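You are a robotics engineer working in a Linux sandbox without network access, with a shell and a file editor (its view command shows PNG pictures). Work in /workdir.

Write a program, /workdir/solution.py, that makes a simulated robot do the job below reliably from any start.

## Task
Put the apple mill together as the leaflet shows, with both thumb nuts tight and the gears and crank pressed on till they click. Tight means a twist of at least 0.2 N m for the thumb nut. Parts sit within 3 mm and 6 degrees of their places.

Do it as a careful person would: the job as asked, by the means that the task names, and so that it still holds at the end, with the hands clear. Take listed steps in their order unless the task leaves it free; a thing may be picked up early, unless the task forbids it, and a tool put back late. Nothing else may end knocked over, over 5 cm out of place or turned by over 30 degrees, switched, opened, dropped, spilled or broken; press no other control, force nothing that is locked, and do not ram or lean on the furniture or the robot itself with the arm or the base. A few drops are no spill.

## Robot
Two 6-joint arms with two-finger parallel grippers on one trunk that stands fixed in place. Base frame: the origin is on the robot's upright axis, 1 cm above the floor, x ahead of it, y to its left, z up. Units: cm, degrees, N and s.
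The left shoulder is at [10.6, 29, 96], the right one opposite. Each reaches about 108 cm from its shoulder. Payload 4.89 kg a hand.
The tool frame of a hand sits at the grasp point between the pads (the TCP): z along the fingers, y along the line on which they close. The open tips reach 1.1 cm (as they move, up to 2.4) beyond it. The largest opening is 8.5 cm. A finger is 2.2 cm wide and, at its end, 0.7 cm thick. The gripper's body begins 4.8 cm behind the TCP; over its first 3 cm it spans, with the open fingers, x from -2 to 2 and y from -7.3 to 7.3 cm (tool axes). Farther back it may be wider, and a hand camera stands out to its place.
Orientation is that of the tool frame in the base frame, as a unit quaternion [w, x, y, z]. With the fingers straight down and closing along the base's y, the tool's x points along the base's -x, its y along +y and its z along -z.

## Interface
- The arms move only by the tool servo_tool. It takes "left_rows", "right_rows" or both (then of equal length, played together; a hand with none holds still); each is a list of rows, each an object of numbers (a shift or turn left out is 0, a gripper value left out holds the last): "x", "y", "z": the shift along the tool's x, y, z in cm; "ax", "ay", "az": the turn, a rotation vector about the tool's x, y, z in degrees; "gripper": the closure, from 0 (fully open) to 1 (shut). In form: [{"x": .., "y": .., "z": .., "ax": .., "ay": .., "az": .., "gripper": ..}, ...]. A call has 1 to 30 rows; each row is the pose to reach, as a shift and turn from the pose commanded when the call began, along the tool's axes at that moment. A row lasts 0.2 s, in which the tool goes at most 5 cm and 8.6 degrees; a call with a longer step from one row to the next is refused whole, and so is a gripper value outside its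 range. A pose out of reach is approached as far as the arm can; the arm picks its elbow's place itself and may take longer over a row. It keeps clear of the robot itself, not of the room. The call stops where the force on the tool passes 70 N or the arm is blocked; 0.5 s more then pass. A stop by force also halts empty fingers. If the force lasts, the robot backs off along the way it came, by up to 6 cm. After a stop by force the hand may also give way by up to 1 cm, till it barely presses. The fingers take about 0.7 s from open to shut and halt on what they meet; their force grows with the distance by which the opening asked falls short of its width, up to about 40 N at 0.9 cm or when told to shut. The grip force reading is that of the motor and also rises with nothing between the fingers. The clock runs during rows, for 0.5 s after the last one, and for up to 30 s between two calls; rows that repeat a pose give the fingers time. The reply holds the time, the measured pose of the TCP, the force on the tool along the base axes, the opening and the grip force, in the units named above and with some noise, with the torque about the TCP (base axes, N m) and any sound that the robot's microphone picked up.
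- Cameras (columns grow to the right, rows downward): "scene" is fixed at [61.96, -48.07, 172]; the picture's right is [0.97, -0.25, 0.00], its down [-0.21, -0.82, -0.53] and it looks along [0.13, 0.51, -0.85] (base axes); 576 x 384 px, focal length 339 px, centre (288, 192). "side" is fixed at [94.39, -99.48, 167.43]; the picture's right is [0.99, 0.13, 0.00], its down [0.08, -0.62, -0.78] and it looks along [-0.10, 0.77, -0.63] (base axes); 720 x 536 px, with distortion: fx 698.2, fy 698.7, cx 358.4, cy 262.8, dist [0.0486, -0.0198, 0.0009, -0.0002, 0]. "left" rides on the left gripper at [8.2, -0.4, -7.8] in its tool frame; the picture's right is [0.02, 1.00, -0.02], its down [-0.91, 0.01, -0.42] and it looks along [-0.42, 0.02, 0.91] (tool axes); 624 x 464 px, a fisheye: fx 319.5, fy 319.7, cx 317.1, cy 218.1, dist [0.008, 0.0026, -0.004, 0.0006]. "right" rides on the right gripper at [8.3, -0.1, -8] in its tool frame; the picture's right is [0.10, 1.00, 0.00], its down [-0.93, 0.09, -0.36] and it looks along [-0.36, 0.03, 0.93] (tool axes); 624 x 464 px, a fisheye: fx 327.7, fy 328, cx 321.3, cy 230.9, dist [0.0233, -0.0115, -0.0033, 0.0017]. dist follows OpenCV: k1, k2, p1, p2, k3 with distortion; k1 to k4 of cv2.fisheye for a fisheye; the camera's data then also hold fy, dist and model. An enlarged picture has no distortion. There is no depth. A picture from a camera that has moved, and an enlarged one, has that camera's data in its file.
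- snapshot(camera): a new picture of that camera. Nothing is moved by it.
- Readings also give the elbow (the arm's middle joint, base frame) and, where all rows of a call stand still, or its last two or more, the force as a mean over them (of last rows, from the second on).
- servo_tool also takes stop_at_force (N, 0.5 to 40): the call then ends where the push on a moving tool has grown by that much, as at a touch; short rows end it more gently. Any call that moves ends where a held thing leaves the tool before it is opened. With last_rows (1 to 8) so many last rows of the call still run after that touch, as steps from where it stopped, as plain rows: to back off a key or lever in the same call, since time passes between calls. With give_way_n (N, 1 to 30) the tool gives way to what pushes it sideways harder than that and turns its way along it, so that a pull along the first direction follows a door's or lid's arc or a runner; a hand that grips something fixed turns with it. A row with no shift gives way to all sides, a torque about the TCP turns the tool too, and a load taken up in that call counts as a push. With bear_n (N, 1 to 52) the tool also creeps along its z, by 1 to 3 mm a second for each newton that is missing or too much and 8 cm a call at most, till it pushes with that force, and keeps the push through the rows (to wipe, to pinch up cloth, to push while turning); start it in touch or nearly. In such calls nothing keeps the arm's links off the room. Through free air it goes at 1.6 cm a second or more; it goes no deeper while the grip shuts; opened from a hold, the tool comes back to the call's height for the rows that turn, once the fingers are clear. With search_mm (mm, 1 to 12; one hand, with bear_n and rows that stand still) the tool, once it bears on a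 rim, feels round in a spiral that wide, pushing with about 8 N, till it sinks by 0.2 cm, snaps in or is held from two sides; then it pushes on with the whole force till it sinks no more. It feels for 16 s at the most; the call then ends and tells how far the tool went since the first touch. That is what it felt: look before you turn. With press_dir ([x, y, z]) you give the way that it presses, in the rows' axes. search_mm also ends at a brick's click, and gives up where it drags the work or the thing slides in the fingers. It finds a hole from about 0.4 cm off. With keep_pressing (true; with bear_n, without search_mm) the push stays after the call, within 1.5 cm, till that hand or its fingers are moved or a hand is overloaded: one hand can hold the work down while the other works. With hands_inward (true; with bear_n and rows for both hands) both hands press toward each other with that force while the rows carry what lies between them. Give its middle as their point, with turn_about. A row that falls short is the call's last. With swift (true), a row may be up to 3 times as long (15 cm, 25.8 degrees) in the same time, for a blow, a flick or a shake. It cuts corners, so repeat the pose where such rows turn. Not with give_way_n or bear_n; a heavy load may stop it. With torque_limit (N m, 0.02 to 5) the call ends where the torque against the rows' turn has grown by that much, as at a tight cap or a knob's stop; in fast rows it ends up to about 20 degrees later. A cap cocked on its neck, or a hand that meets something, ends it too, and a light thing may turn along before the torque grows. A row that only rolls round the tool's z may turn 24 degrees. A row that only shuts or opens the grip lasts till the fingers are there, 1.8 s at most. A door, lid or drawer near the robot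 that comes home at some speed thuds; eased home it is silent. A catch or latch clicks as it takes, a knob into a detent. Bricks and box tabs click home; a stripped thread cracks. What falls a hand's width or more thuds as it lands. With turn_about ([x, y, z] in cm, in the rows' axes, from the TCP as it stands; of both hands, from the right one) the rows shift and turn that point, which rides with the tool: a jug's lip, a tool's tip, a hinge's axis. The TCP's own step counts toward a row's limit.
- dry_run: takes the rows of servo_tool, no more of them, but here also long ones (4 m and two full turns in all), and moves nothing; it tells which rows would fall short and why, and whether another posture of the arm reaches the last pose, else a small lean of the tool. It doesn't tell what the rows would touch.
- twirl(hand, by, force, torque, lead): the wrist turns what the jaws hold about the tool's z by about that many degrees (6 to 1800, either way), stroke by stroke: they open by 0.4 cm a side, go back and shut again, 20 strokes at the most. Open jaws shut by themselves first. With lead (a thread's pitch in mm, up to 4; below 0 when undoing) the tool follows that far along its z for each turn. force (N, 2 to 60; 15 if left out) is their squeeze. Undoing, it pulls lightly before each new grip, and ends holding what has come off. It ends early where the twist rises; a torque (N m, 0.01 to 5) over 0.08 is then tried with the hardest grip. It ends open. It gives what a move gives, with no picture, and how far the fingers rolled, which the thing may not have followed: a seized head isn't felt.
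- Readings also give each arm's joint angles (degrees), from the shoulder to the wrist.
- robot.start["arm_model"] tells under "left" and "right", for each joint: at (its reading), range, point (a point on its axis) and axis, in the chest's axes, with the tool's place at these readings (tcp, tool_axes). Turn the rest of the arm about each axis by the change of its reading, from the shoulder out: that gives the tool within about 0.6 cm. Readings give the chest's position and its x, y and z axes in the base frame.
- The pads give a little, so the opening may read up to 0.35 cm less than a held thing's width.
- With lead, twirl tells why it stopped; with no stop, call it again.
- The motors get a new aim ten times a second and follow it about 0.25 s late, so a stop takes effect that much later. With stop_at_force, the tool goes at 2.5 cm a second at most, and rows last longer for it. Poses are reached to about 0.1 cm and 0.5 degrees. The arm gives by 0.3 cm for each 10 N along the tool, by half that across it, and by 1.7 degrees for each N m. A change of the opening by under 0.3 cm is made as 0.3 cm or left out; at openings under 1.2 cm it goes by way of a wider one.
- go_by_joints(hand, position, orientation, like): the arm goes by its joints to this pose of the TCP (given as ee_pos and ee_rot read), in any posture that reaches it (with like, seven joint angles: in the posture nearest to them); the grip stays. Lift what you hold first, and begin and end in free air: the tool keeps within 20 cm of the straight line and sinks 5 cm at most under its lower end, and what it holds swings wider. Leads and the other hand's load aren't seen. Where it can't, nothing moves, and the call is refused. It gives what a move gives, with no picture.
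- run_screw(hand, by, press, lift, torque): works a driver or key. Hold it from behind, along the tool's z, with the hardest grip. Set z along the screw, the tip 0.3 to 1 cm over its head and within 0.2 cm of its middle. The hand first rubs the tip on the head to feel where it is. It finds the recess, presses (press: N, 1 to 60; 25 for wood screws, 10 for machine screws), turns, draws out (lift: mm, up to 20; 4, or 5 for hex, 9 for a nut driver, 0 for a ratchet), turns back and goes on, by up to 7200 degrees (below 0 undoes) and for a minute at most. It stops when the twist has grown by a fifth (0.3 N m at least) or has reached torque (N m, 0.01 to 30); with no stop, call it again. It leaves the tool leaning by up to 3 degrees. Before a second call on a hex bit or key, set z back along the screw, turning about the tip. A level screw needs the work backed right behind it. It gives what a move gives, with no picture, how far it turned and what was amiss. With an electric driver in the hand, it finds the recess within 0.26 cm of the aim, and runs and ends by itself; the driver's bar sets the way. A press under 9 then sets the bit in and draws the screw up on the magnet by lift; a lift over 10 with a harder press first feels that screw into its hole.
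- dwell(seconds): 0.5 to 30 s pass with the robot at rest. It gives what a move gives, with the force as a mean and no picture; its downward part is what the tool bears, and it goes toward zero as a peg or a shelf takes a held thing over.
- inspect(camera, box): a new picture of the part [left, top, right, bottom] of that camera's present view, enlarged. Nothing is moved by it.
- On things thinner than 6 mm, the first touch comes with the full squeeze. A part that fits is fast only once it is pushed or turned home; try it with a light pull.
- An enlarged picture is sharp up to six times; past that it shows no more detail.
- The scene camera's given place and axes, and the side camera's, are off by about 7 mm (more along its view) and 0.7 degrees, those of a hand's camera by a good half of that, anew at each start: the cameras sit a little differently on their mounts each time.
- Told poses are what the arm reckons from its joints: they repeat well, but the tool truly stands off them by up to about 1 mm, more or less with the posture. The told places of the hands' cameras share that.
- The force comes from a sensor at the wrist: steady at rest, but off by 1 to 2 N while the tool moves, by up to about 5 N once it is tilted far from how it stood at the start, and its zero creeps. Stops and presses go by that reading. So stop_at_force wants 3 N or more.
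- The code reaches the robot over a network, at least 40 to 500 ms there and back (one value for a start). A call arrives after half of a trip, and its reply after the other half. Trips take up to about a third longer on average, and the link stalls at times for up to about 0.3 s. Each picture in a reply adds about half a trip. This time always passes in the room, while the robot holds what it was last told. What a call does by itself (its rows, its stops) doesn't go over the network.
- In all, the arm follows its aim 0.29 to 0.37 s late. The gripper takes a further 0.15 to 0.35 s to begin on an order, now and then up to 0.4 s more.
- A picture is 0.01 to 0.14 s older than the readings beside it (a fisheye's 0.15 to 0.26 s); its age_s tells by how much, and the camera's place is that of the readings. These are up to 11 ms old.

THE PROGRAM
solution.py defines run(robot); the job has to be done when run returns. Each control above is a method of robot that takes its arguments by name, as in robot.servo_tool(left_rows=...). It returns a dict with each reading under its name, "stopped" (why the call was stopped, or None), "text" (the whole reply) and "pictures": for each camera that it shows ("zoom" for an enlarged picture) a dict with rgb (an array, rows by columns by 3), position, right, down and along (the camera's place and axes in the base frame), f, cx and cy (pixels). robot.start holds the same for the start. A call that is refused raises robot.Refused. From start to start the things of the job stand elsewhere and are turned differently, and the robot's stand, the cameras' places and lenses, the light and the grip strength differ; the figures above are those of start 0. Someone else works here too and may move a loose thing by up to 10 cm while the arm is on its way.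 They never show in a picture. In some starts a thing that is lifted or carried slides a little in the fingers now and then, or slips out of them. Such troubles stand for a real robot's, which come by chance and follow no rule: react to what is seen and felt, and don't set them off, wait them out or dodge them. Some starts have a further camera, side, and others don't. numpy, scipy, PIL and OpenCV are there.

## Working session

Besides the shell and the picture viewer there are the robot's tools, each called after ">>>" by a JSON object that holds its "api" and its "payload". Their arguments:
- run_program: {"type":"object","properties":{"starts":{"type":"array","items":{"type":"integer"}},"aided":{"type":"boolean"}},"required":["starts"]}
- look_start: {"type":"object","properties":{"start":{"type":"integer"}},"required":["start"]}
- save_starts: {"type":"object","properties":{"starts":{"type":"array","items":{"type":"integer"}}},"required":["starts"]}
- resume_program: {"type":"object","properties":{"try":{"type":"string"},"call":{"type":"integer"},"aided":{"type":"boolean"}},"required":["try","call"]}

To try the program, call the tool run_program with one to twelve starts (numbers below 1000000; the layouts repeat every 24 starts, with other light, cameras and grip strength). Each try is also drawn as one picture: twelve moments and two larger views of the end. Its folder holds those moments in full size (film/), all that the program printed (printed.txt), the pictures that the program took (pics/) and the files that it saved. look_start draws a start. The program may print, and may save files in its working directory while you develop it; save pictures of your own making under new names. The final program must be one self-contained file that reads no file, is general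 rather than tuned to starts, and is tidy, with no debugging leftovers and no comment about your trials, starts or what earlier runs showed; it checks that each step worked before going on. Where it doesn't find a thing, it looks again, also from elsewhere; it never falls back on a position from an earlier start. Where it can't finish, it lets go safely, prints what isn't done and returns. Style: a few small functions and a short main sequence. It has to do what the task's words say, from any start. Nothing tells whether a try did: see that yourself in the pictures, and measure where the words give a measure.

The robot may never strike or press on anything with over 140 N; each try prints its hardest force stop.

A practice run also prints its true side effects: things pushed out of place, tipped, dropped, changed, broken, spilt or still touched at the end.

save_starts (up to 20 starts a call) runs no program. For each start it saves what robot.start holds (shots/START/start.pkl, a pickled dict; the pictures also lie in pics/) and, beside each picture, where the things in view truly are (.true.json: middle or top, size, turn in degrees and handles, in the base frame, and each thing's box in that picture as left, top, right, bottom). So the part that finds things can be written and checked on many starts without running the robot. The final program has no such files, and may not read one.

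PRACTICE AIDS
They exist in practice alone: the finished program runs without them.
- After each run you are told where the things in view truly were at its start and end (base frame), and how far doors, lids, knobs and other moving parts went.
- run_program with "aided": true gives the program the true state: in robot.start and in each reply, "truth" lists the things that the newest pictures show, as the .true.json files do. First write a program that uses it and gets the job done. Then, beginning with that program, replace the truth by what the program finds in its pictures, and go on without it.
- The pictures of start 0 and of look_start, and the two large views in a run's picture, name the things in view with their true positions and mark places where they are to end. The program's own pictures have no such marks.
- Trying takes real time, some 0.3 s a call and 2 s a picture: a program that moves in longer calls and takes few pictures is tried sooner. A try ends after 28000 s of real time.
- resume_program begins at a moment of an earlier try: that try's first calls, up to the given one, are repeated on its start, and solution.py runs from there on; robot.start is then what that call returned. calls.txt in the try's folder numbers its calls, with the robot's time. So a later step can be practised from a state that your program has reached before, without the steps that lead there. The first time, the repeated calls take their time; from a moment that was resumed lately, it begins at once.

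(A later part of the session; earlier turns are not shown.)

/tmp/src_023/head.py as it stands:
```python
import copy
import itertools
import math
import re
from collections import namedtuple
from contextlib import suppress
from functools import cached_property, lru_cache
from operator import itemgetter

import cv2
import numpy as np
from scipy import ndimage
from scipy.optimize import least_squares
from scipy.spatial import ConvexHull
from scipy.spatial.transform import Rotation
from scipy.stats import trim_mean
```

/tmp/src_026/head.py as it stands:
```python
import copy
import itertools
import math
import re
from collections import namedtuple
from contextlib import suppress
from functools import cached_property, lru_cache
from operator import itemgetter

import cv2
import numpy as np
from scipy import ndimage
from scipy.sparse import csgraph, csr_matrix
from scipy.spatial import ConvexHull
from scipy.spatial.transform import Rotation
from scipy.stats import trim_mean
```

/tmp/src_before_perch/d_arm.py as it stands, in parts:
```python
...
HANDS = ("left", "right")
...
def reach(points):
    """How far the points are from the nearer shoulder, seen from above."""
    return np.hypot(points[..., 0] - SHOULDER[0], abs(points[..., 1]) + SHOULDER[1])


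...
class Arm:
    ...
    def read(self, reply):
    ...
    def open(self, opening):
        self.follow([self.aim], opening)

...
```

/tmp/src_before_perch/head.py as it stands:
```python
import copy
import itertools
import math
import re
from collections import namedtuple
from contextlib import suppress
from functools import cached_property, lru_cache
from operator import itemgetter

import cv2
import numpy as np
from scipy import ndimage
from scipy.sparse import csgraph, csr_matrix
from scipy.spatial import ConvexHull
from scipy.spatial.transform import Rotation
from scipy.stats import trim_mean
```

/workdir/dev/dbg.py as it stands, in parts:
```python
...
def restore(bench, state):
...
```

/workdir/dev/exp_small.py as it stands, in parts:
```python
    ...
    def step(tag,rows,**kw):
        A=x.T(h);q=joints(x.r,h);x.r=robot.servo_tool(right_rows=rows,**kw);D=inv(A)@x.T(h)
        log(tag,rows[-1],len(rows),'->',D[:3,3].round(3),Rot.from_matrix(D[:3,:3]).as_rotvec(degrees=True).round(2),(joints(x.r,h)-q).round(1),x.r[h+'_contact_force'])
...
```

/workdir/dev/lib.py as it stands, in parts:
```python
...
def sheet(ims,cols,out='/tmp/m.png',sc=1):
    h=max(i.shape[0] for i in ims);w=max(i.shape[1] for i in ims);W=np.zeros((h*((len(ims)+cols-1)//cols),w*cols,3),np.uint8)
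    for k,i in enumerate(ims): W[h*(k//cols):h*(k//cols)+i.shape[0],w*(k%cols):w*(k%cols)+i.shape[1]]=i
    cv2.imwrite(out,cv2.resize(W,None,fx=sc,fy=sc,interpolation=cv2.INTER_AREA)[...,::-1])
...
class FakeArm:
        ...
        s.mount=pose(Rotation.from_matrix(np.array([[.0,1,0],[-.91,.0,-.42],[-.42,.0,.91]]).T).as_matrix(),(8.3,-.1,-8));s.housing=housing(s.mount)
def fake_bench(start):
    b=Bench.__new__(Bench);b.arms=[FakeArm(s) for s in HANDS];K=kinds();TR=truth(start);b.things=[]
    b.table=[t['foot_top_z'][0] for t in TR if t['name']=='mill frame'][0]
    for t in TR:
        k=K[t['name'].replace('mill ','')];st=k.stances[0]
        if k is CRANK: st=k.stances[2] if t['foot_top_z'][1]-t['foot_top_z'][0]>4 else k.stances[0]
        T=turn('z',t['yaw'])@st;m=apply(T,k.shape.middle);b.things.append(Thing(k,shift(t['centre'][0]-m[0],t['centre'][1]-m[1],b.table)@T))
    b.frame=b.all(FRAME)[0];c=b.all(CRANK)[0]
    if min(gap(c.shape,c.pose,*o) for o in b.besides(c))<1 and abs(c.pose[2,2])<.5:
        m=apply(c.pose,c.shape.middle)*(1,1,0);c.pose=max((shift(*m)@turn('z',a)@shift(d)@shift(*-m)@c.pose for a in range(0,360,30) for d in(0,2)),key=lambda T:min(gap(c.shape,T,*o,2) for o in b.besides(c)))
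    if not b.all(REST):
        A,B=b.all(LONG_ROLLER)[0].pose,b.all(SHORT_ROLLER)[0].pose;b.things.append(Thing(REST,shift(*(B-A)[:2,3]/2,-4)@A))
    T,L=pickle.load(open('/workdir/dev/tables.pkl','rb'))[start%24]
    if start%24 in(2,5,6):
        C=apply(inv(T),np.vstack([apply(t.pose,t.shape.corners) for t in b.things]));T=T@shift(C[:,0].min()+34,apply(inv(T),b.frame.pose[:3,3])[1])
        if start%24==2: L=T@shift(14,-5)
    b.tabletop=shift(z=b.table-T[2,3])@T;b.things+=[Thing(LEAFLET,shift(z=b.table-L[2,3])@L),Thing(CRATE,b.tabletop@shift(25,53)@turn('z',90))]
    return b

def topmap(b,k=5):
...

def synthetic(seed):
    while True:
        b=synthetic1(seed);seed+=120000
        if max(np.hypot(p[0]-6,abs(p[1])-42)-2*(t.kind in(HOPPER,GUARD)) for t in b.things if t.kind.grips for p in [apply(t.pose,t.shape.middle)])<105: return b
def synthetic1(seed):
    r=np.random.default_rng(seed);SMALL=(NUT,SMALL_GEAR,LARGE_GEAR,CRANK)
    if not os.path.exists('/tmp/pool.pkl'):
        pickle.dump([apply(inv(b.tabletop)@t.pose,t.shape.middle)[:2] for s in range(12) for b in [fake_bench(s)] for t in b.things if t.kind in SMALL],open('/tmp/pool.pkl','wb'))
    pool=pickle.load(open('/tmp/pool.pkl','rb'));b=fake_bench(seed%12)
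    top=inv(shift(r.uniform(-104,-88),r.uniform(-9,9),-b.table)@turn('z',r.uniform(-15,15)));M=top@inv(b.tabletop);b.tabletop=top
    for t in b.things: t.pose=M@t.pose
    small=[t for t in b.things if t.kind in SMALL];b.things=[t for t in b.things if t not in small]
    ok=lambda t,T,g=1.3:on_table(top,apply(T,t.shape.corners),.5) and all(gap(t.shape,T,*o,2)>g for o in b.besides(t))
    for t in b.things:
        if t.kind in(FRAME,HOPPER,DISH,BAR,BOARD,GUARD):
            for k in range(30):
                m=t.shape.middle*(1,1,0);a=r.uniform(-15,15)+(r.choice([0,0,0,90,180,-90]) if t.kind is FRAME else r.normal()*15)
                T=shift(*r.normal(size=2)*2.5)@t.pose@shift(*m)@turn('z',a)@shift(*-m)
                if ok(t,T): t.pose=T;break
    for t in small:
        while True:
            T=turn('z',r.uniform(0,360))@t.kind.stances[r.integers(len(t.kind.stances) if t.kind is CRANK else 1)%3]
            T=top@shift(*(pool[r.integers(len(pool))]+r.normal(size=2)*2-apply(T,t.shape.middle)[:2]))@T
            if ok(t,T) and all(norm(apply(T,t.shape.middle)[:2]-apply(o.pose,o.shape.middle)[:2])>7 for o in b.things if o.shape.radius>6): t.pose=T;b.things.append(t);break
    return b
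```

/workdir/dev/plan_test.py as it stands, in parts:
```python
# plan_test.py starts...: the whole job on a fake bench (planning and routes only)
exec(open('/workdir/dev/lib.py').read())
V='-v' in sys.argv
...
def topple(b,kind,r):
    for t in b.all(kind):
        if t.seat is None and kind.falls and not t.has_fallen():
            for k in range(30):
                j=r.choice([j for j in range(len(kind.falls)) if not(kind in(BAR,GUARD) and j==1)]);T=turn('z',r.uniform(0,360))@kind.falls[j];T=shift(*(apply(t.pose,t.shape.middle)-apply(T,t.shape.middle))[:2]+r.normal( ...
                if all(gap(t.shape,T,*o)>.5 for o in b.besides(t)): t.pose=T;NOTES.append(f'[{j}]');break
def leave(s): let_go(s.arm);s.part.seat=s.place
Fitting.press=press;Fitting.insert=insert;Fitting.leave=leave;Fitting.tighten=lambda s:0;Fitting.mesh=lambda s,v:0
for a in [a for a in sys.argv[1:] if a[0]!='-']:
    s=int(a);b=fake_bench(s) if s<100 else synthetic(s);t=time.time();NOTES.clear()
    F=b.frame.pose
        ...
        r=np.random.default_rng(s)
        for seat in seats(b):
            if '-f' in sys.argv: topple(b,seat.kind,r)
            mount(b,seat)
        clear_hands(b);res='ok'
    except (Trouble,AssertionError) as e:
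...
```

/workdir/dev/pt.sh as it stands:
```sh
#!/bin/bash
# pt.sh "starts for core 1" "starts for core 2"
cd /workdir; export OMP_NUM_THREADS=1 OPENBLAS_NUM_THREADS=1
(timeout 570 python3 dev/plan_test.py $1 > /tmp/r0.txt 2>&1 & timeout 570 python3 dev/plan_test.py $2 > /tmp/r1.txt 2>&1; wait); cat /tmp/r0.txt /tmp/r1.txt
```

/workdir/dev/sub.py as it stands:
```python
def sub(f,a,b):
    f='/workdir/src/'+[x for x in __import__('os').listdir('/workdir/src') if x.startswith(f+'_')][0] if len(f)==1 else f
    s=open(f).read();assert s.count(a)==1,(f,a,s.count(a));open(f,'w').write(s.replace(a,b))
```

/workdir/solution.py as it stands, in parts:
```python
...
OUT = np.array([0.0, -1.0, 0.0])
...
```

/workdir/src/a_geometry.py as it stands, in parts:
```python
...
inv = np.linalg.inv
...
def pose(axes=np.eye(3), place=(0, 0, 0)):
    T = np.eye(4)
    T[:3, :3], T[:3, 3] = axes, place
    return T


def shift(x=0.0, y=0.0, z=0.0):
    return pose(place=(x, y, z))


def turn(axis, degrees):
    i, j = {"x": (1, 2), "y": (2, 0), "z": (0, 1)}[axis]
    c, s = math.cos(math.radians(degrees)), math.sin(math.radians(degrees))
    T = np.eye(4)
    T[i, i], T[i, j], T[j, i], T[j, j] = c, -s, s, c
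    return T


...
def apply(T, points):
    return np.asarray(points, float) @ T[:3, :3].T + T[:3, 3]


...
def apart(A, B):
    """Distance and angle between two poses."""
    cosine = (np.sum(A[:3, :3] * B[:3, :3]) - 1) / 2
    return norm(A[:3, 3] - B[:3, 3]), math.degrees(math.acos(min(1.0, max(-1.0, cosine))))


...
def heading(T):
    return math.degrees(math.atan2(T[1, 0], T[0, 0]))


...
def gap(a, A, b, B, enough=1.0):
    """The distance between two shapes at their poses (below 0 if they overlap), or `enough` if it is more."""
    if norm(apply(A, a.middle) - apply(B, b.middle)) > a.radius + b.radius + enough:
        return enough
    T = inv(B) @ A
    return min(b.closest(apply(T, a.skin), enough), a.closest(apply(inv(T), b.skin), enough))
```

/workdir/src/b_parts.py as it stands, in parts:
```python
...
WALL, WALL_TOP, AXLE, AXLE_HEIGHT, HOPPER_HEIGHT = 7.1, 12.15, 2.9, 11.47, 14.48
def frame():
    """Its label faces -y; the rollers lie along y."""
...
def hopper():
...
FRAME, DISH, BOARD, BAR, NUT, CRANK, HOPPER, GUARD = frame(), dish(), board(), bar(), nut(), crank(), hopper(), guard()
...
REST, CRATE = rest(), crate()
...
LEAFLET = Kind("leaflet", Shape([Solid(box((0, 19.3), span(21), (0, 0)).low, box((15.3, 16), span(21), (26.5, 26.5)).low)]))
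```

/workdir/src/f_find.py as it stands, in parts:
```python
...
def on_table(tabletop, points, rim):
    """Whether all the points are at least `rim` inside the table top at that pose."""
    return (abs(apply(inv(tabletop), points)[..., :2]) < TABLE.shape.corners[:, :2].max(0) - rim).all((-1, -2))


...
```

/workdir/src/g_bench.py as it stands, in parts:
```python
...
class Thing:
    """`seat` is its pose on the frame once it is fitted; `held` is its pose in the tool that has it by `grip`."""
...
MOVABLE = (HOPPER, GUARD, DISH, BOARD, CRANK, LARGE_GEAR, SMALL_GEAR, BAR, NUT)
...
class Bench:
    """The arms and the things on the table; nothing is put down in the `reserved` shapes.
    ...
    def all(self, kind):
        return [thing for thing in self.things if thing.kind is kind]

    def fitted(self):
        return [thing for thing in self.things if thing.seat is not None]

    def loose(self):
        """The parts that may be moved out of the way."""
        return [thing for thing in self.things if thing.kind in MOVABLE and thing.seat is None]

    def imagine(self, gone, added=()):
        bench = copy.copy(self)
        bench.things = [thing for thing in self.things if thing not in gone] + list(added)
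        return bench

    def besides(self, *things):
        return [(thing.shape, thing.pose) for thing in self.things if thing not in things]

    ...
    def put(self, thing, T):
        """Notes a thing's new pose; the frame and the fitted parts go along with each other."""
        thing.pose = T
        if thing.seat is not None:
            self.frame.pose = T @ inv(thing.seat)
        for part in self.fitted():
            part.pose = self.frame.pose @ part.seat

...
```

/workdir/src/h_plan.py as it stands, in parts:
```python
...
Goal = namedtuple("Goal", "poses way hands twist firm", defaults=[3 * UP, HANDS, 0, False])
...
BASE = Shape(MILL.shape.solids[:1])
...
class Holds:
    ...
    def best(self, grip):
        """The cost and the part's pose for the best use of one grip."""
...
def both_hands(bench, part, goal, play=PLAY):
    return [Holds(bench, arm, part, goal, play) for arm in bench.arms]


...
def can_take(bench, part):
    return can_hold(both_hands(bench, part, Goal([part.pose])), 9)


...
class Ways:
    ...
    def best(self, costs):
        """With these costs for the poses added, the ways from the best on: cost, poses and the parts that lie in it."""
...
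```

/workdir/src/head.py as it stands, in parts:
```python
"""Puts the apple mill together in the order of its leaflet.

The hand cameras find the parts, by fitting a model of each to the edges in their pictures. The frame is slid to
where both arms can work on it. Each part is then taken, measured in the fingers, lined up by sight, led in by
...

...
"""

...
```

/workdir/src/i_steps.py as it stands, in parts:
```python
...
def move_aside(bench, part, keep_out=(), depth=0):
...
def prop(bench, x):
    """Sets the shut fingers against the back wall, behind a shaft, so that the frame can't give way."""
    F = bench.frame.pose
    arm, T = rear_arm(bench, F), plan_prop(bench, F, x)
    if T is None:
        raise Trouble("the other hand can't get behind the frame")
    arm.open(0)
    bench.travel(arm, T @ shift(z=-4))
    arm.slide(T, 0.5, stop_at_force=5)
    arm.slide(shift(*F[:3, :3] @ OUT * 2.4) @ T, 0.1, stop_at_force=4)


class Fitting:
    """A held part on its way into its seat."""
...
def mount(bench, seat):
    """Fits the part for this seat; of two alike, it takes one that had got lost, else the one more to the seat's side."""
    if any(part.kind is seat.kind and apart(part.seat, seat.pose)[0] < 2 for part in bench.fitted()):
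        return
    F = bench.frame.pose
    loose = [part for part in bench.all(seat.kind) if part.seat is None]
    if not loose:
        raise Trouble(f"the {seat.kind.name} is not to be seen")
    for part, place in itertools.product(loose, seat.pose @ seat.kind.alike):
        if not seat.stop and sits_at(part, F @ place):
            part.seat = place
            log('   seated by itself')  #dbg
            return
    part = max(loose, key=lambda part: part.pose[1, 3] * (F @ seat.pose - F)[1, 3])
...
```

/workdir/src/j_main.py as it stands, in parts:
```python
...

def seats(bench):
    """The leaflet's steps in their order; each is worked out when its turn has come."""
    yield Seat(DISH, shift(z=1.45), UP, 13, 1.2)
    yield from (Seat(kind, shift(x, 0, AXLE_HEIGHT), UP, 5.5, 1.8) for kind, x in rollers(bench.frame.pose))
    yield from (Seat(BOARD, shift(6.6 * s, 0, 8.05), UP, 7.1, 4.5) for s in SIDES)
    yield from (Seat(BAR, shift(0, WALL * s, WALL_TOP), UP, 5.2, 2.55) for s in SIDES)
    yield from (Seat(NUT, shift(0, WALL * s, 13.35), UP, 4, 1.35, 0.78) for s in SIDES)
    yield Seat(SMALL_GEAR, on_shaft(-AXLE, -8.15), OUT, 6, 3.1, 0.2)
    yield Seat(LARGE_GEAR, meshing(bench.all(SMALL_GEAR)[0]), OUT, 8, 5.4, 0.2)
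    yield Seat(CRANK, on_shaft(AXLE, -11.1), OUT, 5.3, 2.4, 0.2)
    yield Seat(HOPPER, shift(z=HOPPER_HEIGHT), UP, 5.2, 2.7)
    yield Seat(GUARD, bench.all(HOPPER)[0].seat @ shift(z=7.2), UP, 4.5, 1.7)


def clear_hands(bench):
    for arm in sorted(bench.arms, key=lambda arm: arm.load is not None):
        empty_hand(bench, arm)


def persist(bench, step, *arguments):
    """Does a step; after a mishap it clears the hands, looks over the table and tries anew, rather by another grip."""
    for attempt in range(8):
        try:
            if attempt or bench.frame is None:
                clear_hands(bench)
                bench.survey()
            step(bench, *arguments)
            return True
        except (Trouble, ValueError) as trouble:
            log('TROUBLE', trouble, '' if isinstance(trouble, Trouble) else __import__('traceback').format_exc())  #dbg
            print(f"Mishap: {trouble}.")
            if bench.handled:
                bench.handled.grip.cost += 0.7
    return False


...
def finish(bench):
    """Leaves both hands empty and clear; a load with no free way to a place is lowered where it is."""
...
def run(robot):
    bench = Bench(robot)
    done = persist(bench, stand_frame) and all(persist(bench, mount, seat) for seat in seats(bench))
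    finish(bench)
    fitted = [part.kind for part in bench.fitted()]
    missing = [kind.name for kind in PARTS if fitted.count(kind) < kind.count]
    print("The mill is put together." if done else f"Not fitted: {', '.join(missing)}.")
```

```bash
cd /workdir && cp -r src /tmp/src_040 && cp -r src dev/src_040 && python3 - <<'EOF'
exec(open('dev/sub.py').read())
sub('i', '''    if any(part.kind is seat.kind and apart(part.seat, seat.pose)[0] < 2 for part in bench.fitted()):
        return
    F = bench.frame.pose
''', '''    F = bench.frame.pose
''')
sub('j', '''def clear_hands(bench):
''', '''def next_seat(bench):
    return next((seat for seat in seats(bench)
                 if not any(part.kind is seat.kind and apart(part.seat, seat.pose)[0] < 2 for part in bench.fitted())), None)


def free_guard(bench):
    """Moves the guard from where the fitted hopper keeps the arms from it; if the hopper is on, it comes off for that."""
    hoppers = bench.all(HOPPER)
    topped = bench.imagine(hoppers, [Thing(HOPPER, bench.frame.pose @ shift(z=HOPPER_HEIGHT))])
    for guard in bench.all(GUARD):
        if not can_take(topped, guard) and can_take(bench.imagine(hoppers), guard):
            for part in [hopper for hopper in hoppers if hopper.seat is not None] + [guard]:
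                part.seat = None
                move_aside(bench, part)


def mount_next(bench):
    if next_seat(bench).kind in (HOPPER, GUARD):
        free_guard(bench)
    mount(bench, next_seat(bench))


def clear_hands(bench):
''')
sub('j', '''    done = persist(bench, stand_frame) and all(persist(bench, mount, seat) for seat in seats(bench))
    finish(bench)
''', '''    for step in [stand_frame] + [mount_next] * MOST_STEPS:
        if not (persist(bench, step) and next_seat(bench)):
            break
    finish(bench)
''')
sub('j', '''    print("The mill is put together." if done else f"Not fitted: {', '.join(missing)}.")''',
'''    print(f"Not fitted: {', '.join(missing)}." if missing else "The mill is put together.")''')
sub('j', '''def seats(bench):
''', '''MOST_STEPS = 20


def seats(bench):
''')
sub('j', 'def persist(bench, step, *arguments):', 'def persist(bench, step):')
sub('j', '            step(bench, *arguments)\n', '            step(bench)\n')
EOF
grep -n "persist(" -r dev/*.py | cut -c1-160; cat dev/wrap.py; python3 - <<'EOF'
s=open('/workdir/dev/plan_test.py').read()
s=s.replace('''        for seat in seats(b):
            if '-f' in sys.argv: topple(b,seat.kind,r)
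            mount(b,seat)
''','''        if '-d' in sys.argv: drift(b,shift(*r.normal(size=2)*.5)@turn('z',r.uniform(-3,3)))
        soft=r.uniform(.3,1.1)
        for _ in range(20):
            seat=next_seat(b)
            if not seat: break
            if '-f' in sys.argv: topple(b,seat.kind,r)
            if '-m' in sys.argv: nudge(b,seat.kind,r)
            mount_next(b)
            if '-d' in sys.argv and seat.way is OUT: drift(b,shift(y=soft)@turn('z',r.normal()*.7*soft))
        assert not next_seat(b),'steps used up'
''').replace("def leave(s):",'''def drift(b,D):
    T=b.frame.pose@D
    if all(gap(BASE,T,t.shape,t.pose)>0 for t in b.things if t is not b.frame and t.seat is None): b.put(b.frame,T)
def nudge(b,kind,r):
    for t in [t for t in b.all(kind) if t.seat is None and kind in MOVABLE][:1]:
        for k in range(30):
            T=shift(*turn('z',r.uniform(0,360))[:2,0]*r.uniform(4,10))@t.pose
            if reach(apply(T,t.shape.middle))<max(100,reach(apply(t.pose,t.shape.middle))) and on_table(b.tabletop,apply(T,t.shape.corners),.5) and all(gap(t.shape,T,*o)>.6 for o in b.besides(t)): t.pose=T;break
def leave(s):''').replace("b=fake_bench(s) if s<100 else synthetic(s)","b=fake_bench(s) if s<100 else synthetic(s);b.lost=[];b.reserved=[]")
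open('/workdir/dev/plan_test.py','w').write(s)
s=open('/workdir/dev/lib.py').read()
s=s.replace('''def fake_bench(start):
''','''def fake_bench(start):
    if start%24>=12:
        b=Bench.__new__(Bench);b.arms=[FakeArm(s) for s in HANDS];b.handled=None;restore(b,pickle.load(open(glob.glob(f'/workdir/dev/state_*_start{start%24}.pkl')[0],'rb')));return b
''').replace("b=fake_bench(seed%12)","b=fake_bench(seed%120000%LAYOUTS)").replace("def synthetic(seed):","LAYOUTS=12+len(glob.glob('/workdir/dev/state_*.pkl'))\ndef synthetic(seed):")
open('/workdir/dev/lib.py','w').write(s)
EOF
dev/pt.sh "-d 12 13 14 108 109 110 111 112 113" "-d 15 16 17 114 115 116 117 118 119 120" | cut -c1-220
```

```text
dev/drop2.py:5:        persist(b, stand_frame)
dev/drop2.py:7:        for seat in itertools.islice(seats(b), K): persist(b, mount, seat)
dev/only_frame.py:5:        persist(bench, stand_frame); clear_hands(bench); checkpoint(bench, 'stood')
dev/topple.py:22:        for kind in dict(FALLS): persist(b, right_up, kind)
import traceback
_run = run
def run(robot):
    try: _run(robot)
    except Exception: log(traceback.format_exc()); print(traceback.format_exc()[-600:])
    dump()
Traceback (most recent call last):
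  File "/workdir/dev/plan_test.py", line 53, in <module>
    mount_next(b)
    ~~~~~~~~~~^^^
  File "/workdir/src/j_main.py", line 39, in mount_next
    mount(bench, next_seat(bench))
    ~~~~~^^^^^^^^^^^^^^^^^^^^^^^^^
  File "/workdir/src/i_steps.py", line 413, in mount
    fitting.centre(F)
    ~~~~~~~~~~~~~~^^^
  File "/workdir/src/i_steps.py", line 362, in centre
    bench.put(frame, bench.measure(frame, [self.arm.look()], STANDING).pose)
                     ~~~~~~~~~~~~~^^^^^^^^^^^^^^^^^^^^^^^^^^^^^^^^^^^^
  File "/workdir/src/g_bench.py", line 146, in measure
    found = fit(thing.shape, thing.pose, views, sigma, self.besides(thing), coarse)
  File "/workdir/src/c_vision.py", line 155, in fit
    scans = [Scan(view, edges, T, sigma * share) for view, edges in visible()]
                                                                    ~~~~~~~^^
  File "/workdir/src/c_vision.py", line 152, in visible
    return [(view, edges) for view in views for edges in [view.edges(shape, T, others)] if len(edges) > 5]
                                                          ^^^^^^^^^^
AttributeError: 'NoneType' object has no attribute 'edges'
Traceback (most recent call last):
  File "/workdir/dev/plan_test.py", line 53, in <module>
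    mount_next(b)
    ~~~~~~~~~~^^^
  File "/workdir/src/j_main.py", line 39, in mount_next
    mount(bench, next_seat(bench))
    ~~~~~^^^^^^^^^^^^^^^^^^^^^^^^^
  File "/workdir/src/i_steps.py", line 413, in mount
    fitting.centre(F)
    ~~~~~~~~~~~~~~^^^
  File "/workdir/src/i_steps.py", line 362, in centre
    bench.put(frame, bench.measure(frame, [self.arm.look()], STANDING).pose)
                     ~~~~~~~~~~~~~^^^^^^^^^^^^^^^^^^^^^^^^^^^^^^^^^^^^
  File "/workdir/src/g_bench.py", line 146, in measure
    found = fit(thing.shape, thing.pose, views, sigma, self.besides(thing), coarse)
  File "/workdir/src/c_vision.py", line 155, in fit
    scans = [Scan(view, edges, T, sigma * share) for view, edges in visible()]
                                                                    ~~~~~~~^^
  File "/workdir/src/c_vision.py", line 152, in visible
    return [(view, edges) for view in views for edges in [view.edges(shape, T, others)] if len(edges) > 5]
                                                          ^^^^^^^^^^
AttributeError: 'NoneType' object has no attribute 'edges'
```

```bash
cd /workdir && python3 - <<'EOF'
import re
s=open('src/j_main.py').read()
a=s.index('def free_guard');b=s.index('def clear_hands')
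s=s[:a]+'''def hopper_bars_guard(bench):
    """Whether the guard lies where the hopper, once it is fitted, keeps the arms from it."""
    bare = bench.imagine(bench.all(HOPPER))
    topped = bare.imagine([], [Thing(HOPPER, bench.frame.pose @ shift(z=HOPPER_HEIGHT))])
    return any(not can_take(topped, guard) and can_take(bare, guard) for guard in bench.all(GUARD))


def mount_next(bench):
    """Fits the next part, or moves the guard out from behind the mill; a hopper that is on comes off for that."""
    seat = next_seat(bench)
    if seat and seat.kind in (HOPPER, GUARD) and hopper_bars_guard(bench):
        for part in bench.all(HOPPER) * (seat.kind is GUARD) + bench.all(GUARD):
            part.seat = None
            move_aside(bench, part)
    elif seat:
        mount(bench, seat)


'''+s[b:]
open('src/j_main.py','w').write(s)
s=open('/workdir/dev/plan_test.py').read()
s=s.replace("Fitting.mesh=lambda s,v:0","Fitting.mesh=Fitting.centre=lambda s,v:0")
open('/workdir/dev/plan_test.py','w').write(s)
EOF
dev/pt.sh "-d 12 13 14 108 109 110 111 112 113" "-d 15 16 17 114 115 116 117 118 119 120" | cut -c1-220
```

```text
12 [84. 10.] -81 -> [76. 19.] -38 disL0 fraL0 disL0 rolL0 rolL3 boaL1 boaL1 barR18> barL2 barR9> barL2 nutL1 nutL1 hopL1 geaR8 geaR6 craR17> craR6 guaL0 hopL1 guaL0 ok 35 s
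13 [ 94. -30.] 90 -> [ 78. -27.] 3 geaL1 nutL0 fraR1 disR0 rolR0 rolR3 boaR2 boaR2 barR3 barR2 nutR1 nutL8> nutR1 geaR5 geaL14> geaR6 craR27> craL20> craR6 hopR2 guaL7 ok 26 s
14 [88. -0.] -94 -> [74. -4.] -2 craR1 nutL0 fraR0 disL0 rolL0 rolL3 boaL1 boaL2 barR2 barR3 nutL8> nutR1 nutL1 hopR1 geaR5 geaR6 craR26> craL20> craR8 hopR1 guaL0 ok 28 s
108 [77. 14.] 7 -> [79. 16.] 4 disL1 rolL0 rolL3 boaL1 boaL1 barR3 barR19> barL2 nutL1 nutL1 hopR1 geaR5 geaR6 craR9 hopR1 guaL0 ok 21 s
109 [ 90. -15.] -93 -> [ 73. -21.] -158 geaL0 fraR0 disR0 rolR0 rolR3 boaR1 boaL2 barR2 barR2 nutR1 nutR1 geaL5 geaR13> geaL6 craR13> craL6 hopL1 guaL4 ok 15 s
110 [ 85. -10.] -151 -> [ 74. -17.] 180 geaL0 fraR0 disL0 rolR0 rolR3 boaR2 boaL1 barR2 barR2 nutL10> nutR1 nutR1 hopR1 geaR12> geaL5 geaL6 craL24> craL17> craL6 hopR1 guaL1 ok 25 s
111 [93.  4.] 172 -> [77. 15.] 1 disL0 geaR0 nutR0 fraL7 fraL0 disL0 rolR0 rolR4 boaL1 boaL1 barR2 barR4 nutR1 nutL1 geaR5 geaR6 craR18> craR6 hopL1 guaL0 ok 16 s
112 [90. 14.] 96 -> [78. 13.] -180 disL0 geaL0 fraL1 disL0 rolL4 boaL0 boaL0 rolL20> rolL3 boaL1 boaL1 hopL1 barR17> barL3 barR3 nutL1 nutR3 geaL6 geaL6 craR13> craL6 hopL1 guaL1 ok 65 s
113 [86. 14.] 86 -> [74. 16.] 5 craL0 nutL0 fraL1 disL2 rolL0 rolL4 boaL1 boaL1 barR3 barR5 nutR1 nutL1 hopR1 geaR5 geaR6 craL19> craR6 hopR1 guaL0 ok 19 s
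15 [83.  6.] -83 -> [71.  8.] 7 nutL0 fraL0 disL0 rolL0 rolL4 boaL1 boaL1 barR2 barR2 hopR1 nutR10> nutR1 nutL1 geaR6 geaR6 craR24> craR17> craR6 hopR1 guaL0 ok 24 s
16 [84. -1.] -5 -> [66.  1.] -7 disL0 fraR0 disL0 rolR0 rolR3 boaL1 boaL1 barR2 barR3 nutL1 nutL1 geaL13> geaR5 geaR6 craR29> craR22> craR8 hopL1 guaL0 ok 37 s
17 [82. -5.] -88 -> [77. -1.] -36 disL0 nutL0 fraL0 disL0 rolR0 rolR4 boaL1 boaR1 barR2 barR3 nutL1 nutL1 hopR4 geaR5 geaR6 craR20> craR8 hopR1 guaL0 ok 22 s
114 [90. 12.] -89 -> [73. 16.] -29 disL0 geaR0 fraL0 disL0 rolR0 rolL3 boaL1 boaL1 barR2 barL3 nutR1 nutL1 hopL1 geaL12> geaR5 geaR6 craR17> craR6 hopL1 guaL0 ok 19 s
115 [81. -7.] -83 -> [73. -3.] -24 geaL0 fraR0 disL0 rolR0 rolR3 boaL1 boaR1 barR2 barR2 nutR1 nutR1 geaR5 geaL13> geaR6 craR17> craR6 hopL1 guaL0 ok 17 s
116 [ 95. -33.] 167 -> [ 72. -33.] 171 craL4 fraR0 disR0 rolR3 rolR3 boaR1 boaR2 barR2 barR2 nutR8> nutR1 nutR8> nutR1 hopR1 geaR12> geaL5 geaR13> geaL6 craL25> craL18> craL6 hopR1 guaL6 ok 26 s
117 [71.  5.] 3 -> [71.  7.] 4 disL0 rolL0 rolL3 boaL2 boaL1 barR2 barR5 nutL1 nutL1 hopR1 geaR5 geaR6 craR26> craR8 hopR1 guaL0 ok 14 s
118 [77.  4.] 12 -> [66.  5.] 3 geaL0 fraL0 disL0 rolR0 rolR3 boaL1 boaL1 barR3 barR2 nutR1 nutL9> nutL1 geaR5 geaL13> geaR6 craL14> craR6 hopL1 guaL0 ok 22 s
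119 [ 75. -11.] 106 -> [ 70. -13.] -177 nutL0 fraR0 disL0 rolL0 rolL3 boaL1 boaL1 barR3 barR2 nutL1 nutR1 hopR1 geaR12> geaL5 geaR13> geaL6 craR17> craL6 hopR1 guaL0 ok 25 s
120 [74. 17.] -77 -> [77. 15.] -153 guaL0 fraL0 disL0 rolL0 rolL3 boaL1 boaL1 barR3 barR3 nutL1 nutR8> nutL1 hopR1 geaL5 geaL6 craR19> craL6 hopR1 guaL0 ok 19 s
```

```bash
cd /workdir && export OMP_NUM_THREADS=1 OPENBLAS_NUM_THREADS=1; rm -f /tmp/fail_*.png; (python3 dev/plan_test.py -d $(seq 200 319) > /tmp/p0.txt 2>&1 & python3 dev/plan_test.py -d -m $(seq 400 489) > /tmp/p1.txt 2>&1; wait); grep -c " ok " /tmp/p0.txt /tmp/p1.txt; grep -v " ok " /tmp/p0.txt /tmp/p1.txt | cut -c1-250
```

```text
Still running in the background as job /tmp/bash_jobs.1000/fbb5d03a69a8 (pid 14109).
```

```bash
sleep 560; grep -c " ok " /tmp/p0.txt /tmp/p1.txt; grep -v " ok " /tmp/p0.txt /tmp/p1.txt | cut -c1-250
```

```text
/tmp/p0.txt:13
/tmp/p1.txt:9
/tmp/p0.txt:211 [ 96. -14.] 89 -> [ 96. -14.] 89  FAIL there is no place to work on the frame 169 s
/tmp/p1.txt:405 [72. -5.] 173 -> [72. -6.] 174 disL0 rolL0 rolL4 boaR1 boaL1 barR18> FAIL there is no free way for the right arm 11 s
/tmp/p1.txt:406 [88. 14.] -83 -> [88. 14.] -83  FAIL there is no place to work on the frame 115 s
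/tmp/p1.txt:409 [ 91. -23.] -95 -> [ 72. -44.] 179 hopR1 boaR4 fraR0 disR0 rolR2 boaL0 rolL12> rolR4 boaR4 boaL8> boaR1 barL10> barR2 barL17> barR2 nutR1 nutR2 FAIL there is no way to move the small gear 58 s
```

```bash
cut -c1-40,200- /tmp/p0.txt | head -0; awk '{print $1,$(NF-1)}' /tmp/p0.txt /tmp/p1.txt | tr '\n' ';'; ps aux --sort=-%cpu | head -5 | cut -c1-160
```

```text
200 19;201 29;202 85;203 37;204 22;205 9;206 15;207 18;208 13;209 16;210 23;211 169;212 25;213 15;400 48;401 12;402 18;403 43;404 21;405 11;406 115;407 12;408 10;409 58;410 18;411 16;USER       PID %CPU %MEM    VSZ   RSS TTY      STAT START   TIME COMMAND
root     13450  0.4  0.0      0     0 ?        I    20:52   0:28 [kdamond.0]
```

```bash
kill -INT 14116 14113; sleep 2; kill -- -14109; tail -12 /tmp/p0.txt | cut -c1-160; cd /workdir; python3 - <<'EOF'
exec(open('/workdir/dev/lib.py').read())
for s in range(10,18):
    b=fake_bench(s);print(s,b.tabletop[:3,3],round(heading(b.tabletop)),(inv(b.tabletop)@b.all(LEAFLET)[0].pose)[:2,3],[(inv(b.tabletop)@c.pose)[:2,3] for c in b.all(CRATE)+[b.frame]])
sheet([topmap(fake_bench(s),3) for s in (13,14,15,16,17)],5)
EOF
```

```text
202 [ 81. -22.] -94 -> [ 77. -23.] -144 geaR0 nutL0 fraR0 disR0 rolL4 boaL0 boaR2 rolL21> rolR3 boaL2 boaR2 barR4 barR2 nutL2 nutR1 hopR1 geaR12> geaL5 geaR13> 
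203 [80. 17.] -77 -> [74. 19.] -33 fraL0 disL0 rolL0 rolL3 boaL1 boaL1 hopL1 barR20> barL2 barL5 nutL1 nutL1 geaR5 geaR6 craL25> craR17> craR6 hopL1 guaL0 ok 37
204 [91. -8.] -85 -> [76. -2.] -24 disL0 craR0 fraR0 disL0 rolR0 rolR3 boaL1 boaR1 barR2 barR2 nutR1 hopL1 nutL11> nutL1 geaR5 geaR6 craR24> craL17> craR6 hopL1
205 [75. -9.] -97 -> [ 74. -14.] -148 fraL0 disL0 rolR0 rolR3 boaL1 boaL1 barR3 barR2 nutR1 nutR1 geaL5 geaL6 craL18> craL6 hopL1 guaR0 ok 9 s
206 [ 85. -22.] 161 -> [ 74. -24.] -167 nutL0 fraR0 disR0 rolR0 rolR3 boaL3 boaL2 barR2 barR2 nutL8> nutR1 nutR1 hopR1 geaR12> geaL5 geaL6 craR17> craL6 hopR1 g
207 [76.  7.] 180 -> [71.  6.] -163 nutL0 fraL0 disL0 rolL0 rolL3 boaL1 boaL1 barR16> barR2 barR3 nutL1 nutR3 hopR1 geaL5 geaL6 craR20> craL8 hopR1 guaL0 ok 18 
208 [77. 10.] 102 -> [72. 17.] 175 disL0 fraL0 disL0 rolL0 rolR3 boaL1 boaL1 barL2 barR3 nutL8> nutL1 nutL1 hopL1 geaL5 geaL6 craR13> craL6 hopL1 guaL0 ok 13 s
209 [84. -4.] -78 -> [75. -7.] -10 nutR0 nutR0 fraR0 disL0 rolL0 rolL4 boaL1 boaL2 barR2 barR17> barL2 nutR1 nutR1 geaR5 geaR6 craR13> craR6 hopR1 guaL0 ok 16 s
210 [82.  0.] -83 -> [74. -3.] -31 geaL0 fraL0 disL0 rolL0 rolL3 boaL1 boaR3 barR18> barR2 barR2 nutR1 nutL2 geaR5 geaL13> geaR6 craR8 hopR1 guaL0 ok 23 s
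211 [ 96. -14.] 89 -> [ 96. -14.] 89  FAIL there is no place to work on the frame 169 s
212 [83.  6.] 164 -> [72.  4.] -180 disL0 craR0 fraL0 disL0 rolL0 rolL3 boaL1 boaL1 barR3 barR2 nutL1 nutR1 geaL5 geaL6 craR25> craL18> craL6 hopR1 guaL0 ok 25 
213 [82.  3.] -75 -> [69.  9.] -1 disL0 geaR0 fraL0 disL0 rolL0 rolL5 boaL1 boaL1 barR2 barR2 nutR1 nutR1 geaR5 geaR6 craR18> craR6 hopR1 guaL0 ok 15 s
10 [ 96.5 -10.   74.9] -2 [13.83 -4.14] [array([25., 53.]), array([-11.79,   1.2 ])]
11 [ 94.   -14.75  73.1 ] -3 [11.44 -2.08] [array([25., 53.]), array([-12.75,   5.97])]
12 [95.25 12.5  73.83] 8 [15.07  3.06] [array([27.32, 51.24]), array([-11.9 ,  -0.51])]
13 [ 98.75 -33.5   74.49] 165 [-14.15  11.07] [array([ 5.6, -1.7])]
14 [96.5  -1.75 74.3 ] 3 [10.93 11.67] [array([23.43, 49.39]), array([-8.04,  2.02])]
15 [96.25  6.   74.9 ] 9 [14.43 -3.41] [array([24.5 , 48.95]), array([-13.27,   2.36])]
16 [89.5  -3.25 74.85] 175 [-15.11  -3.51] [array([-26.76, -49.98]), array([ 5.76, -1.61])]
17 [95.5  -6.25 73.2 ] 179 [-14.53  -0.5 ] [array([-25.97, -50.08]), array([13.46, -0.66])]
```

View /tmp/m.png

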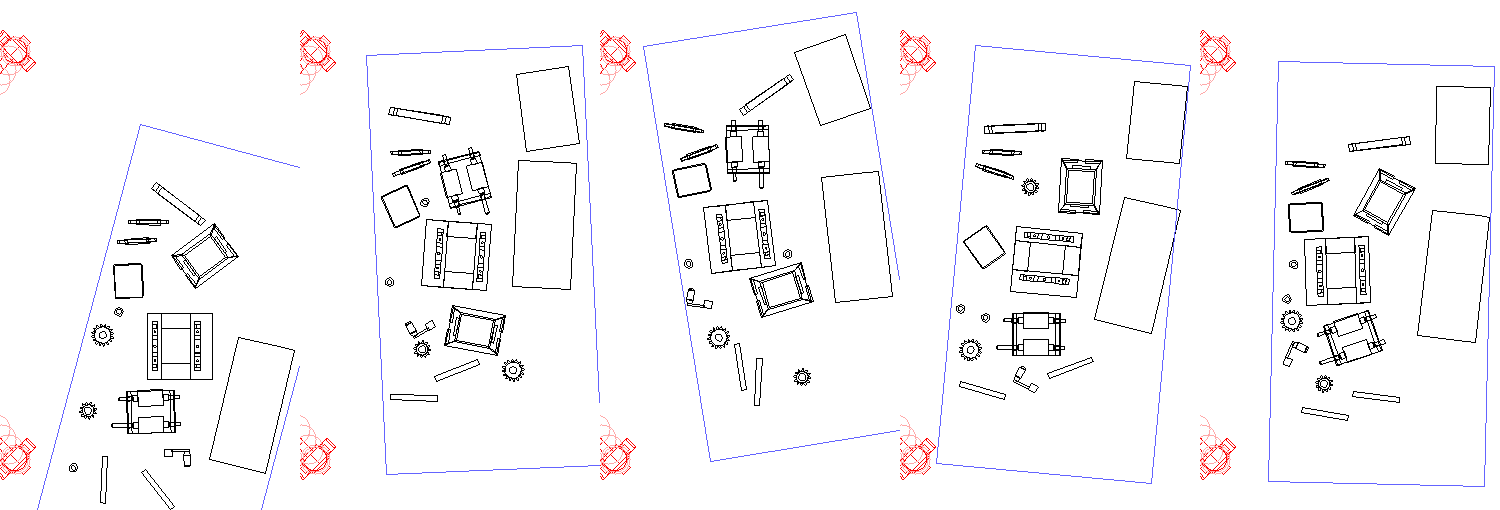

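```bash
cd /workdir && python3 - <<'EOF'
s=open('/workdir/dev/lib.py').read()
s=s.replace("'rb')));return b\n","'rb')))\n        if b.tabletop[0,0]<0: b.tabletop=b.tabletop@turn('z',180)\n        return b\n",1)
open('/workdir/dev/lib.py','w').write(s)
EOF
export OMP_NUM_THREADS=1 OPENBLAS_NUM_THREADS=1; rm -f /tmp/fail_*.png; (timeout 3400 python3 dev/plan_test.py -d $(seq 211 319) > /tmp/p0.txt 2>&1 & timeout 3400 python3 dev/plan_test.py -d -m $(seq 405 499) > /tmp/p1.txt 2>&1; wait); grep -c " ok " /tmp/p0.txt /tmp/p1.txt; grep -v " ok " /tmp/p0.txt /tmp/p1.txt | cut -c1-250
```

```text
Still running in the background as job /tmp/bash_jobs.1000/ac0361a2a837 (pid 14692).
```

```bash
sleep 570; grep -c " ok " /tmp/p0.txt /tmp/p1.txt; grep -v " ok " /tmp/p0.txt /tmp/p1.txt | cut -c1-250
```

```text
/tmp/p0.txt:65
/tmp/p1.txt:57
/tmp/p0.txt:244 [87. 22.] -74 -> [87. 22.] -74  FAIL there is no place to work on the frame 190 s
/tmp/p0.txt:270 [85. -6.] -85 -> [85. -6.] -85  FAIL there is no place to work on the frame 106 s
/tmp/p1.txt:405 [72. -5.] 173 -> [72. -6.] 174 disL0 rolL0 rolL4 boaR1 boaL1 barR18> FAIL there is no free way for the right arm 17 s
/tmp/p1.txt:406 [88. 14.] -83 -> [88. 14.] -83  FAIL there is no place to work on the frame 148 s
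/tmp/p1.txt:460 [77. 25.] 10 -> [77. 25.] 10  FAIL there is no place to work on the frame 220 s
```

```bash
cd /workdir; sleep 400; grep -c " ok " /tmp/p0.txt /tmp/p1.txt; grep -v " ok " /tmp/p0.txt /tmp/p1.txt | cut -c1-250; python3 - <<'EOF'
exec(open('/workdir/dev/lib.py').read())
F=sorted(glob.glob('/tmp/fail_*.png'));sheet([cv2.imread(f)[:560] for f in F],4,sc=.9)
EOF
```

```text
/tmp/p0.txt:107
/tmp/p1.txt:89
/tmp/p0.txt:244 [87. 22.] -74 -> [87. 22.] -74  FAIL there is no place to work on the frame 190 s
/tmp/p0.txt:270 [85. -6.] -85 -> [85. -6.] -85  FAIL there is no place to work on the frame 106 s
/tmp/p1.txt:405 [72. -5.] 173 -> [72. -6.] 174 disL0 rolL0 rolL4 boaR1 boaL1 barR18> FAIL there is no free way for the right arm 17 s
/tmp/p1.txt:406 [88. 14.] -83 -> [88. 14.] -83  FAIL there is no place to work on the frame 148 s
/tmp/p1.txt:460 [77. 25.] 10 -> [77. 25.] 10  FAIL there is no place to work on the frame 220 s
/tmp/p1.txt:477 [73. -5.] 97 -> [68. -8.] -172 geaL0 fraR0 disL0 rolL0 rolL4 boaL1 boaL1 barR20> FAIL there is no free way for the right arm 17 s
/tmp/p1.txt:491 [80.  0.] -105 -> [72.  3.] -151 fraL0 disL0 rolL2 rolL4 boaL1 boaL1 barR3 barR3 nutR1 nutR1 craR0 geaR13> geaL5 geaL6 FAIL there is no free way for the left arm 16 s
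/tmp/p1.txt:498 [80. 11.] -72 -> [74. 10.] -37 craL0 nutL0 fraL0 disL0 rolL0 rolL3 boaL1 boaL1 barR2 FAIL there is no way to move the bearing bar 11 s
```

View /tmp/m.png

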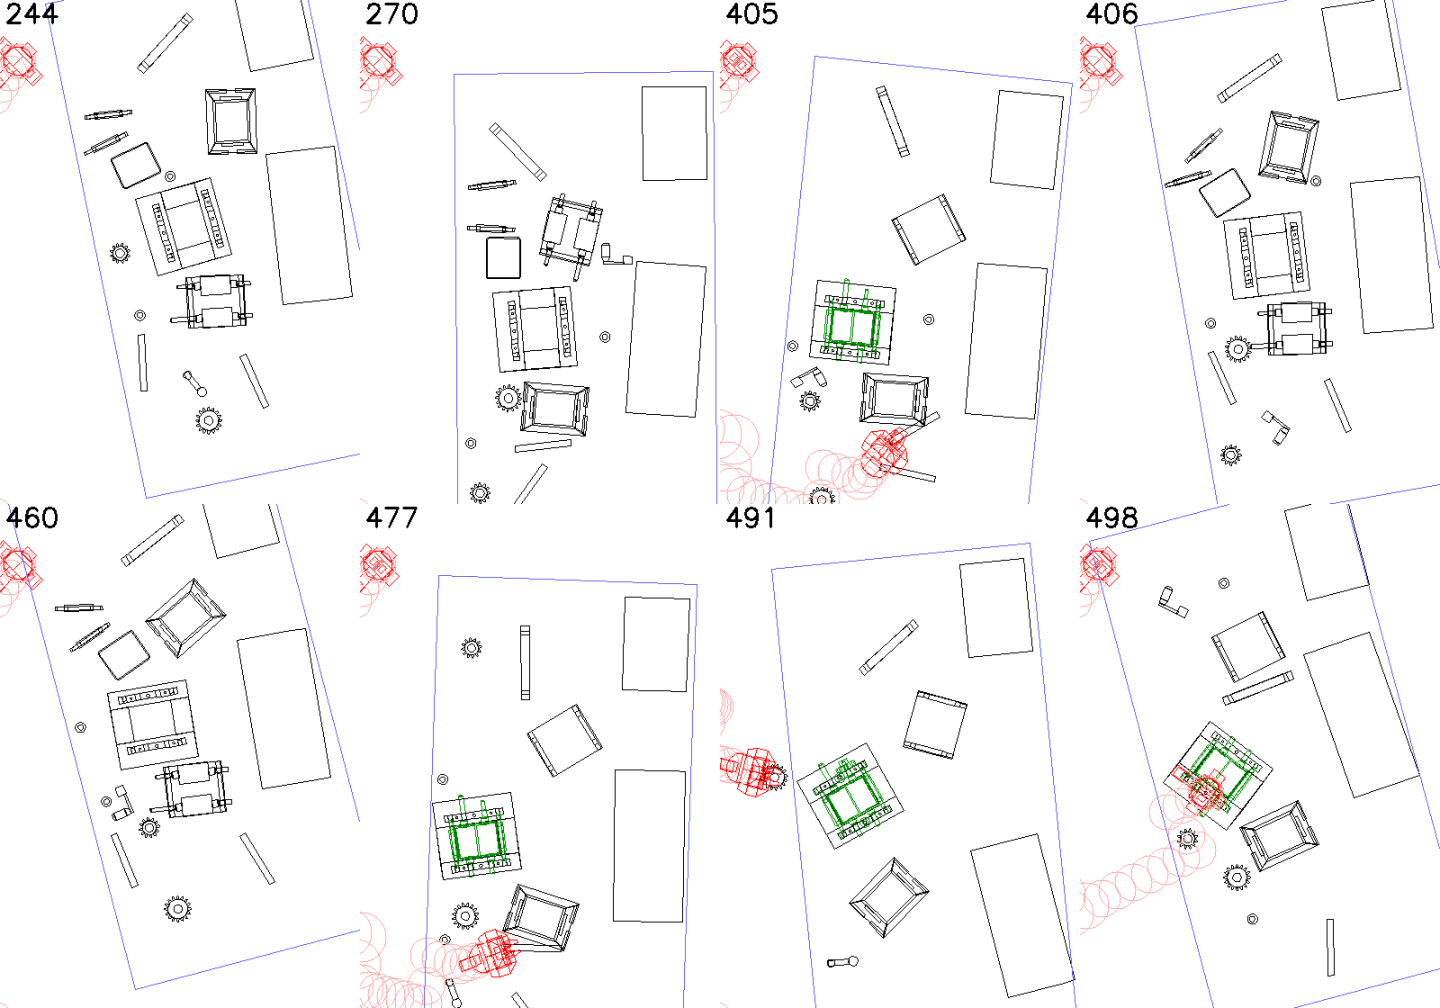

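```bash
cd /workdir; cat > /tmp/t.py <<'EOF'
exec(open('/workdir/dev/lib.py').read())
for s in (244,406,460,270):
    b=synthetic(s);empty=b.imagine(b.loose()+[b.frame])
    print(s,[(t.kind.name,t.pose[:2,3].round(),round(heading(t.pose)),round(float(reach(t.pose[:3,3]))),[round(float(min(h.best(g)[0] for g in h.bounds)),1) for h in both_hands(empty,t,Goal([t.pose]))],[round(float(min(h.bounds[g].min() for g in h.bounds)),1) for h in both_hands(empty,t,Goal([t.pose]))]) for t in b.things if t.kind.grips and not can_take(empty,t)])
print([ (s,max((round(float(reach(apply(t.pose,t.shape.middle)))),t.kind.name) for t in fake_bench(s).things if t.kind.grips)) for s in range(18)])
EOF
python3 /tmp/t.py & python3 dev/plan_test.py -d -m -v 491 498 2>&1 | grep -v -e "way to" -e hover -e "\^\^" -e checkpoint | cut -c1-170 | grep -A14 -e "plan large gear" -e "plan bearing bar left" | tail -50; wait
```

```text
244 [('bearing bar', array([106., -21.]), -66, 102, [inf, inf], [inf, inf])]
406 [('bearing bar', array([107., -28.]), -67, 102, [inf, inf], [inf, inf])]
460 [('bearing bar', array([106., -14.]), -58, 104, [inf, inf], [inf, inf])]
270 [('crank', array([109.,  12.]), 179, 108, [inf, inf], [inf, inf])]
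[(0, (104, 'crank')), (1, (106, 'small gear')), (2, (90, 'hopper')), (3, (89, 'long roller')), (4, (101, 'bearing bar')), (5, (97, 'short roller')), (6, (88, 'hopper')), (7, (106, 'hopper')), (8, (93, 'hopper')), (9, (101, 'hopper')), (10, (100, 'hopper')), (11, (95, 'thumb nut')), (12, (100, 'small gear')), (13, (106, 'hopper')), (14, (100, 'large gear')), (15, (101, 'thumb nut')), (16, (91, 'hopper')), (17, (94, 'hopper'))]
    plan large gear left 6.1 direct [65.3   8.45 84.87] tool z [ 0.62 -0.16 -0.77] [ 0.48 -0.61 -0.63]
491 [80.  0.] -105 -> [72.  3.] -151 fraL0 disL0 rolL2 rolL4 boaL1 boaL1 barR3 barR3 nutR1 nutR1 craR0 geaR13> geaL5 geaL6 FAIL there is no free way for the left arm 16 s
Traceback (most recent call last):
  File "/workdir/dev/plan_test.py", line 53, in <module>
    mount_next(b)
  File "/workdir/src/j_main.py", line 40, in mount_next
    mount(bench, seat)
  File "/workdir/src/i_steps.py", line 405, in mount
    fitting = Fitting(bench, fetch(bench, part, goal), seat)
  File "/workdir/src/i_steps.py", line 83, in fetch
    make_room(bench, part, goal, 0)
  File "/workdir/src/i_steps.py", line 110, in make_room
      blockers [('crank', True), ('thumb nut', True)]
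```

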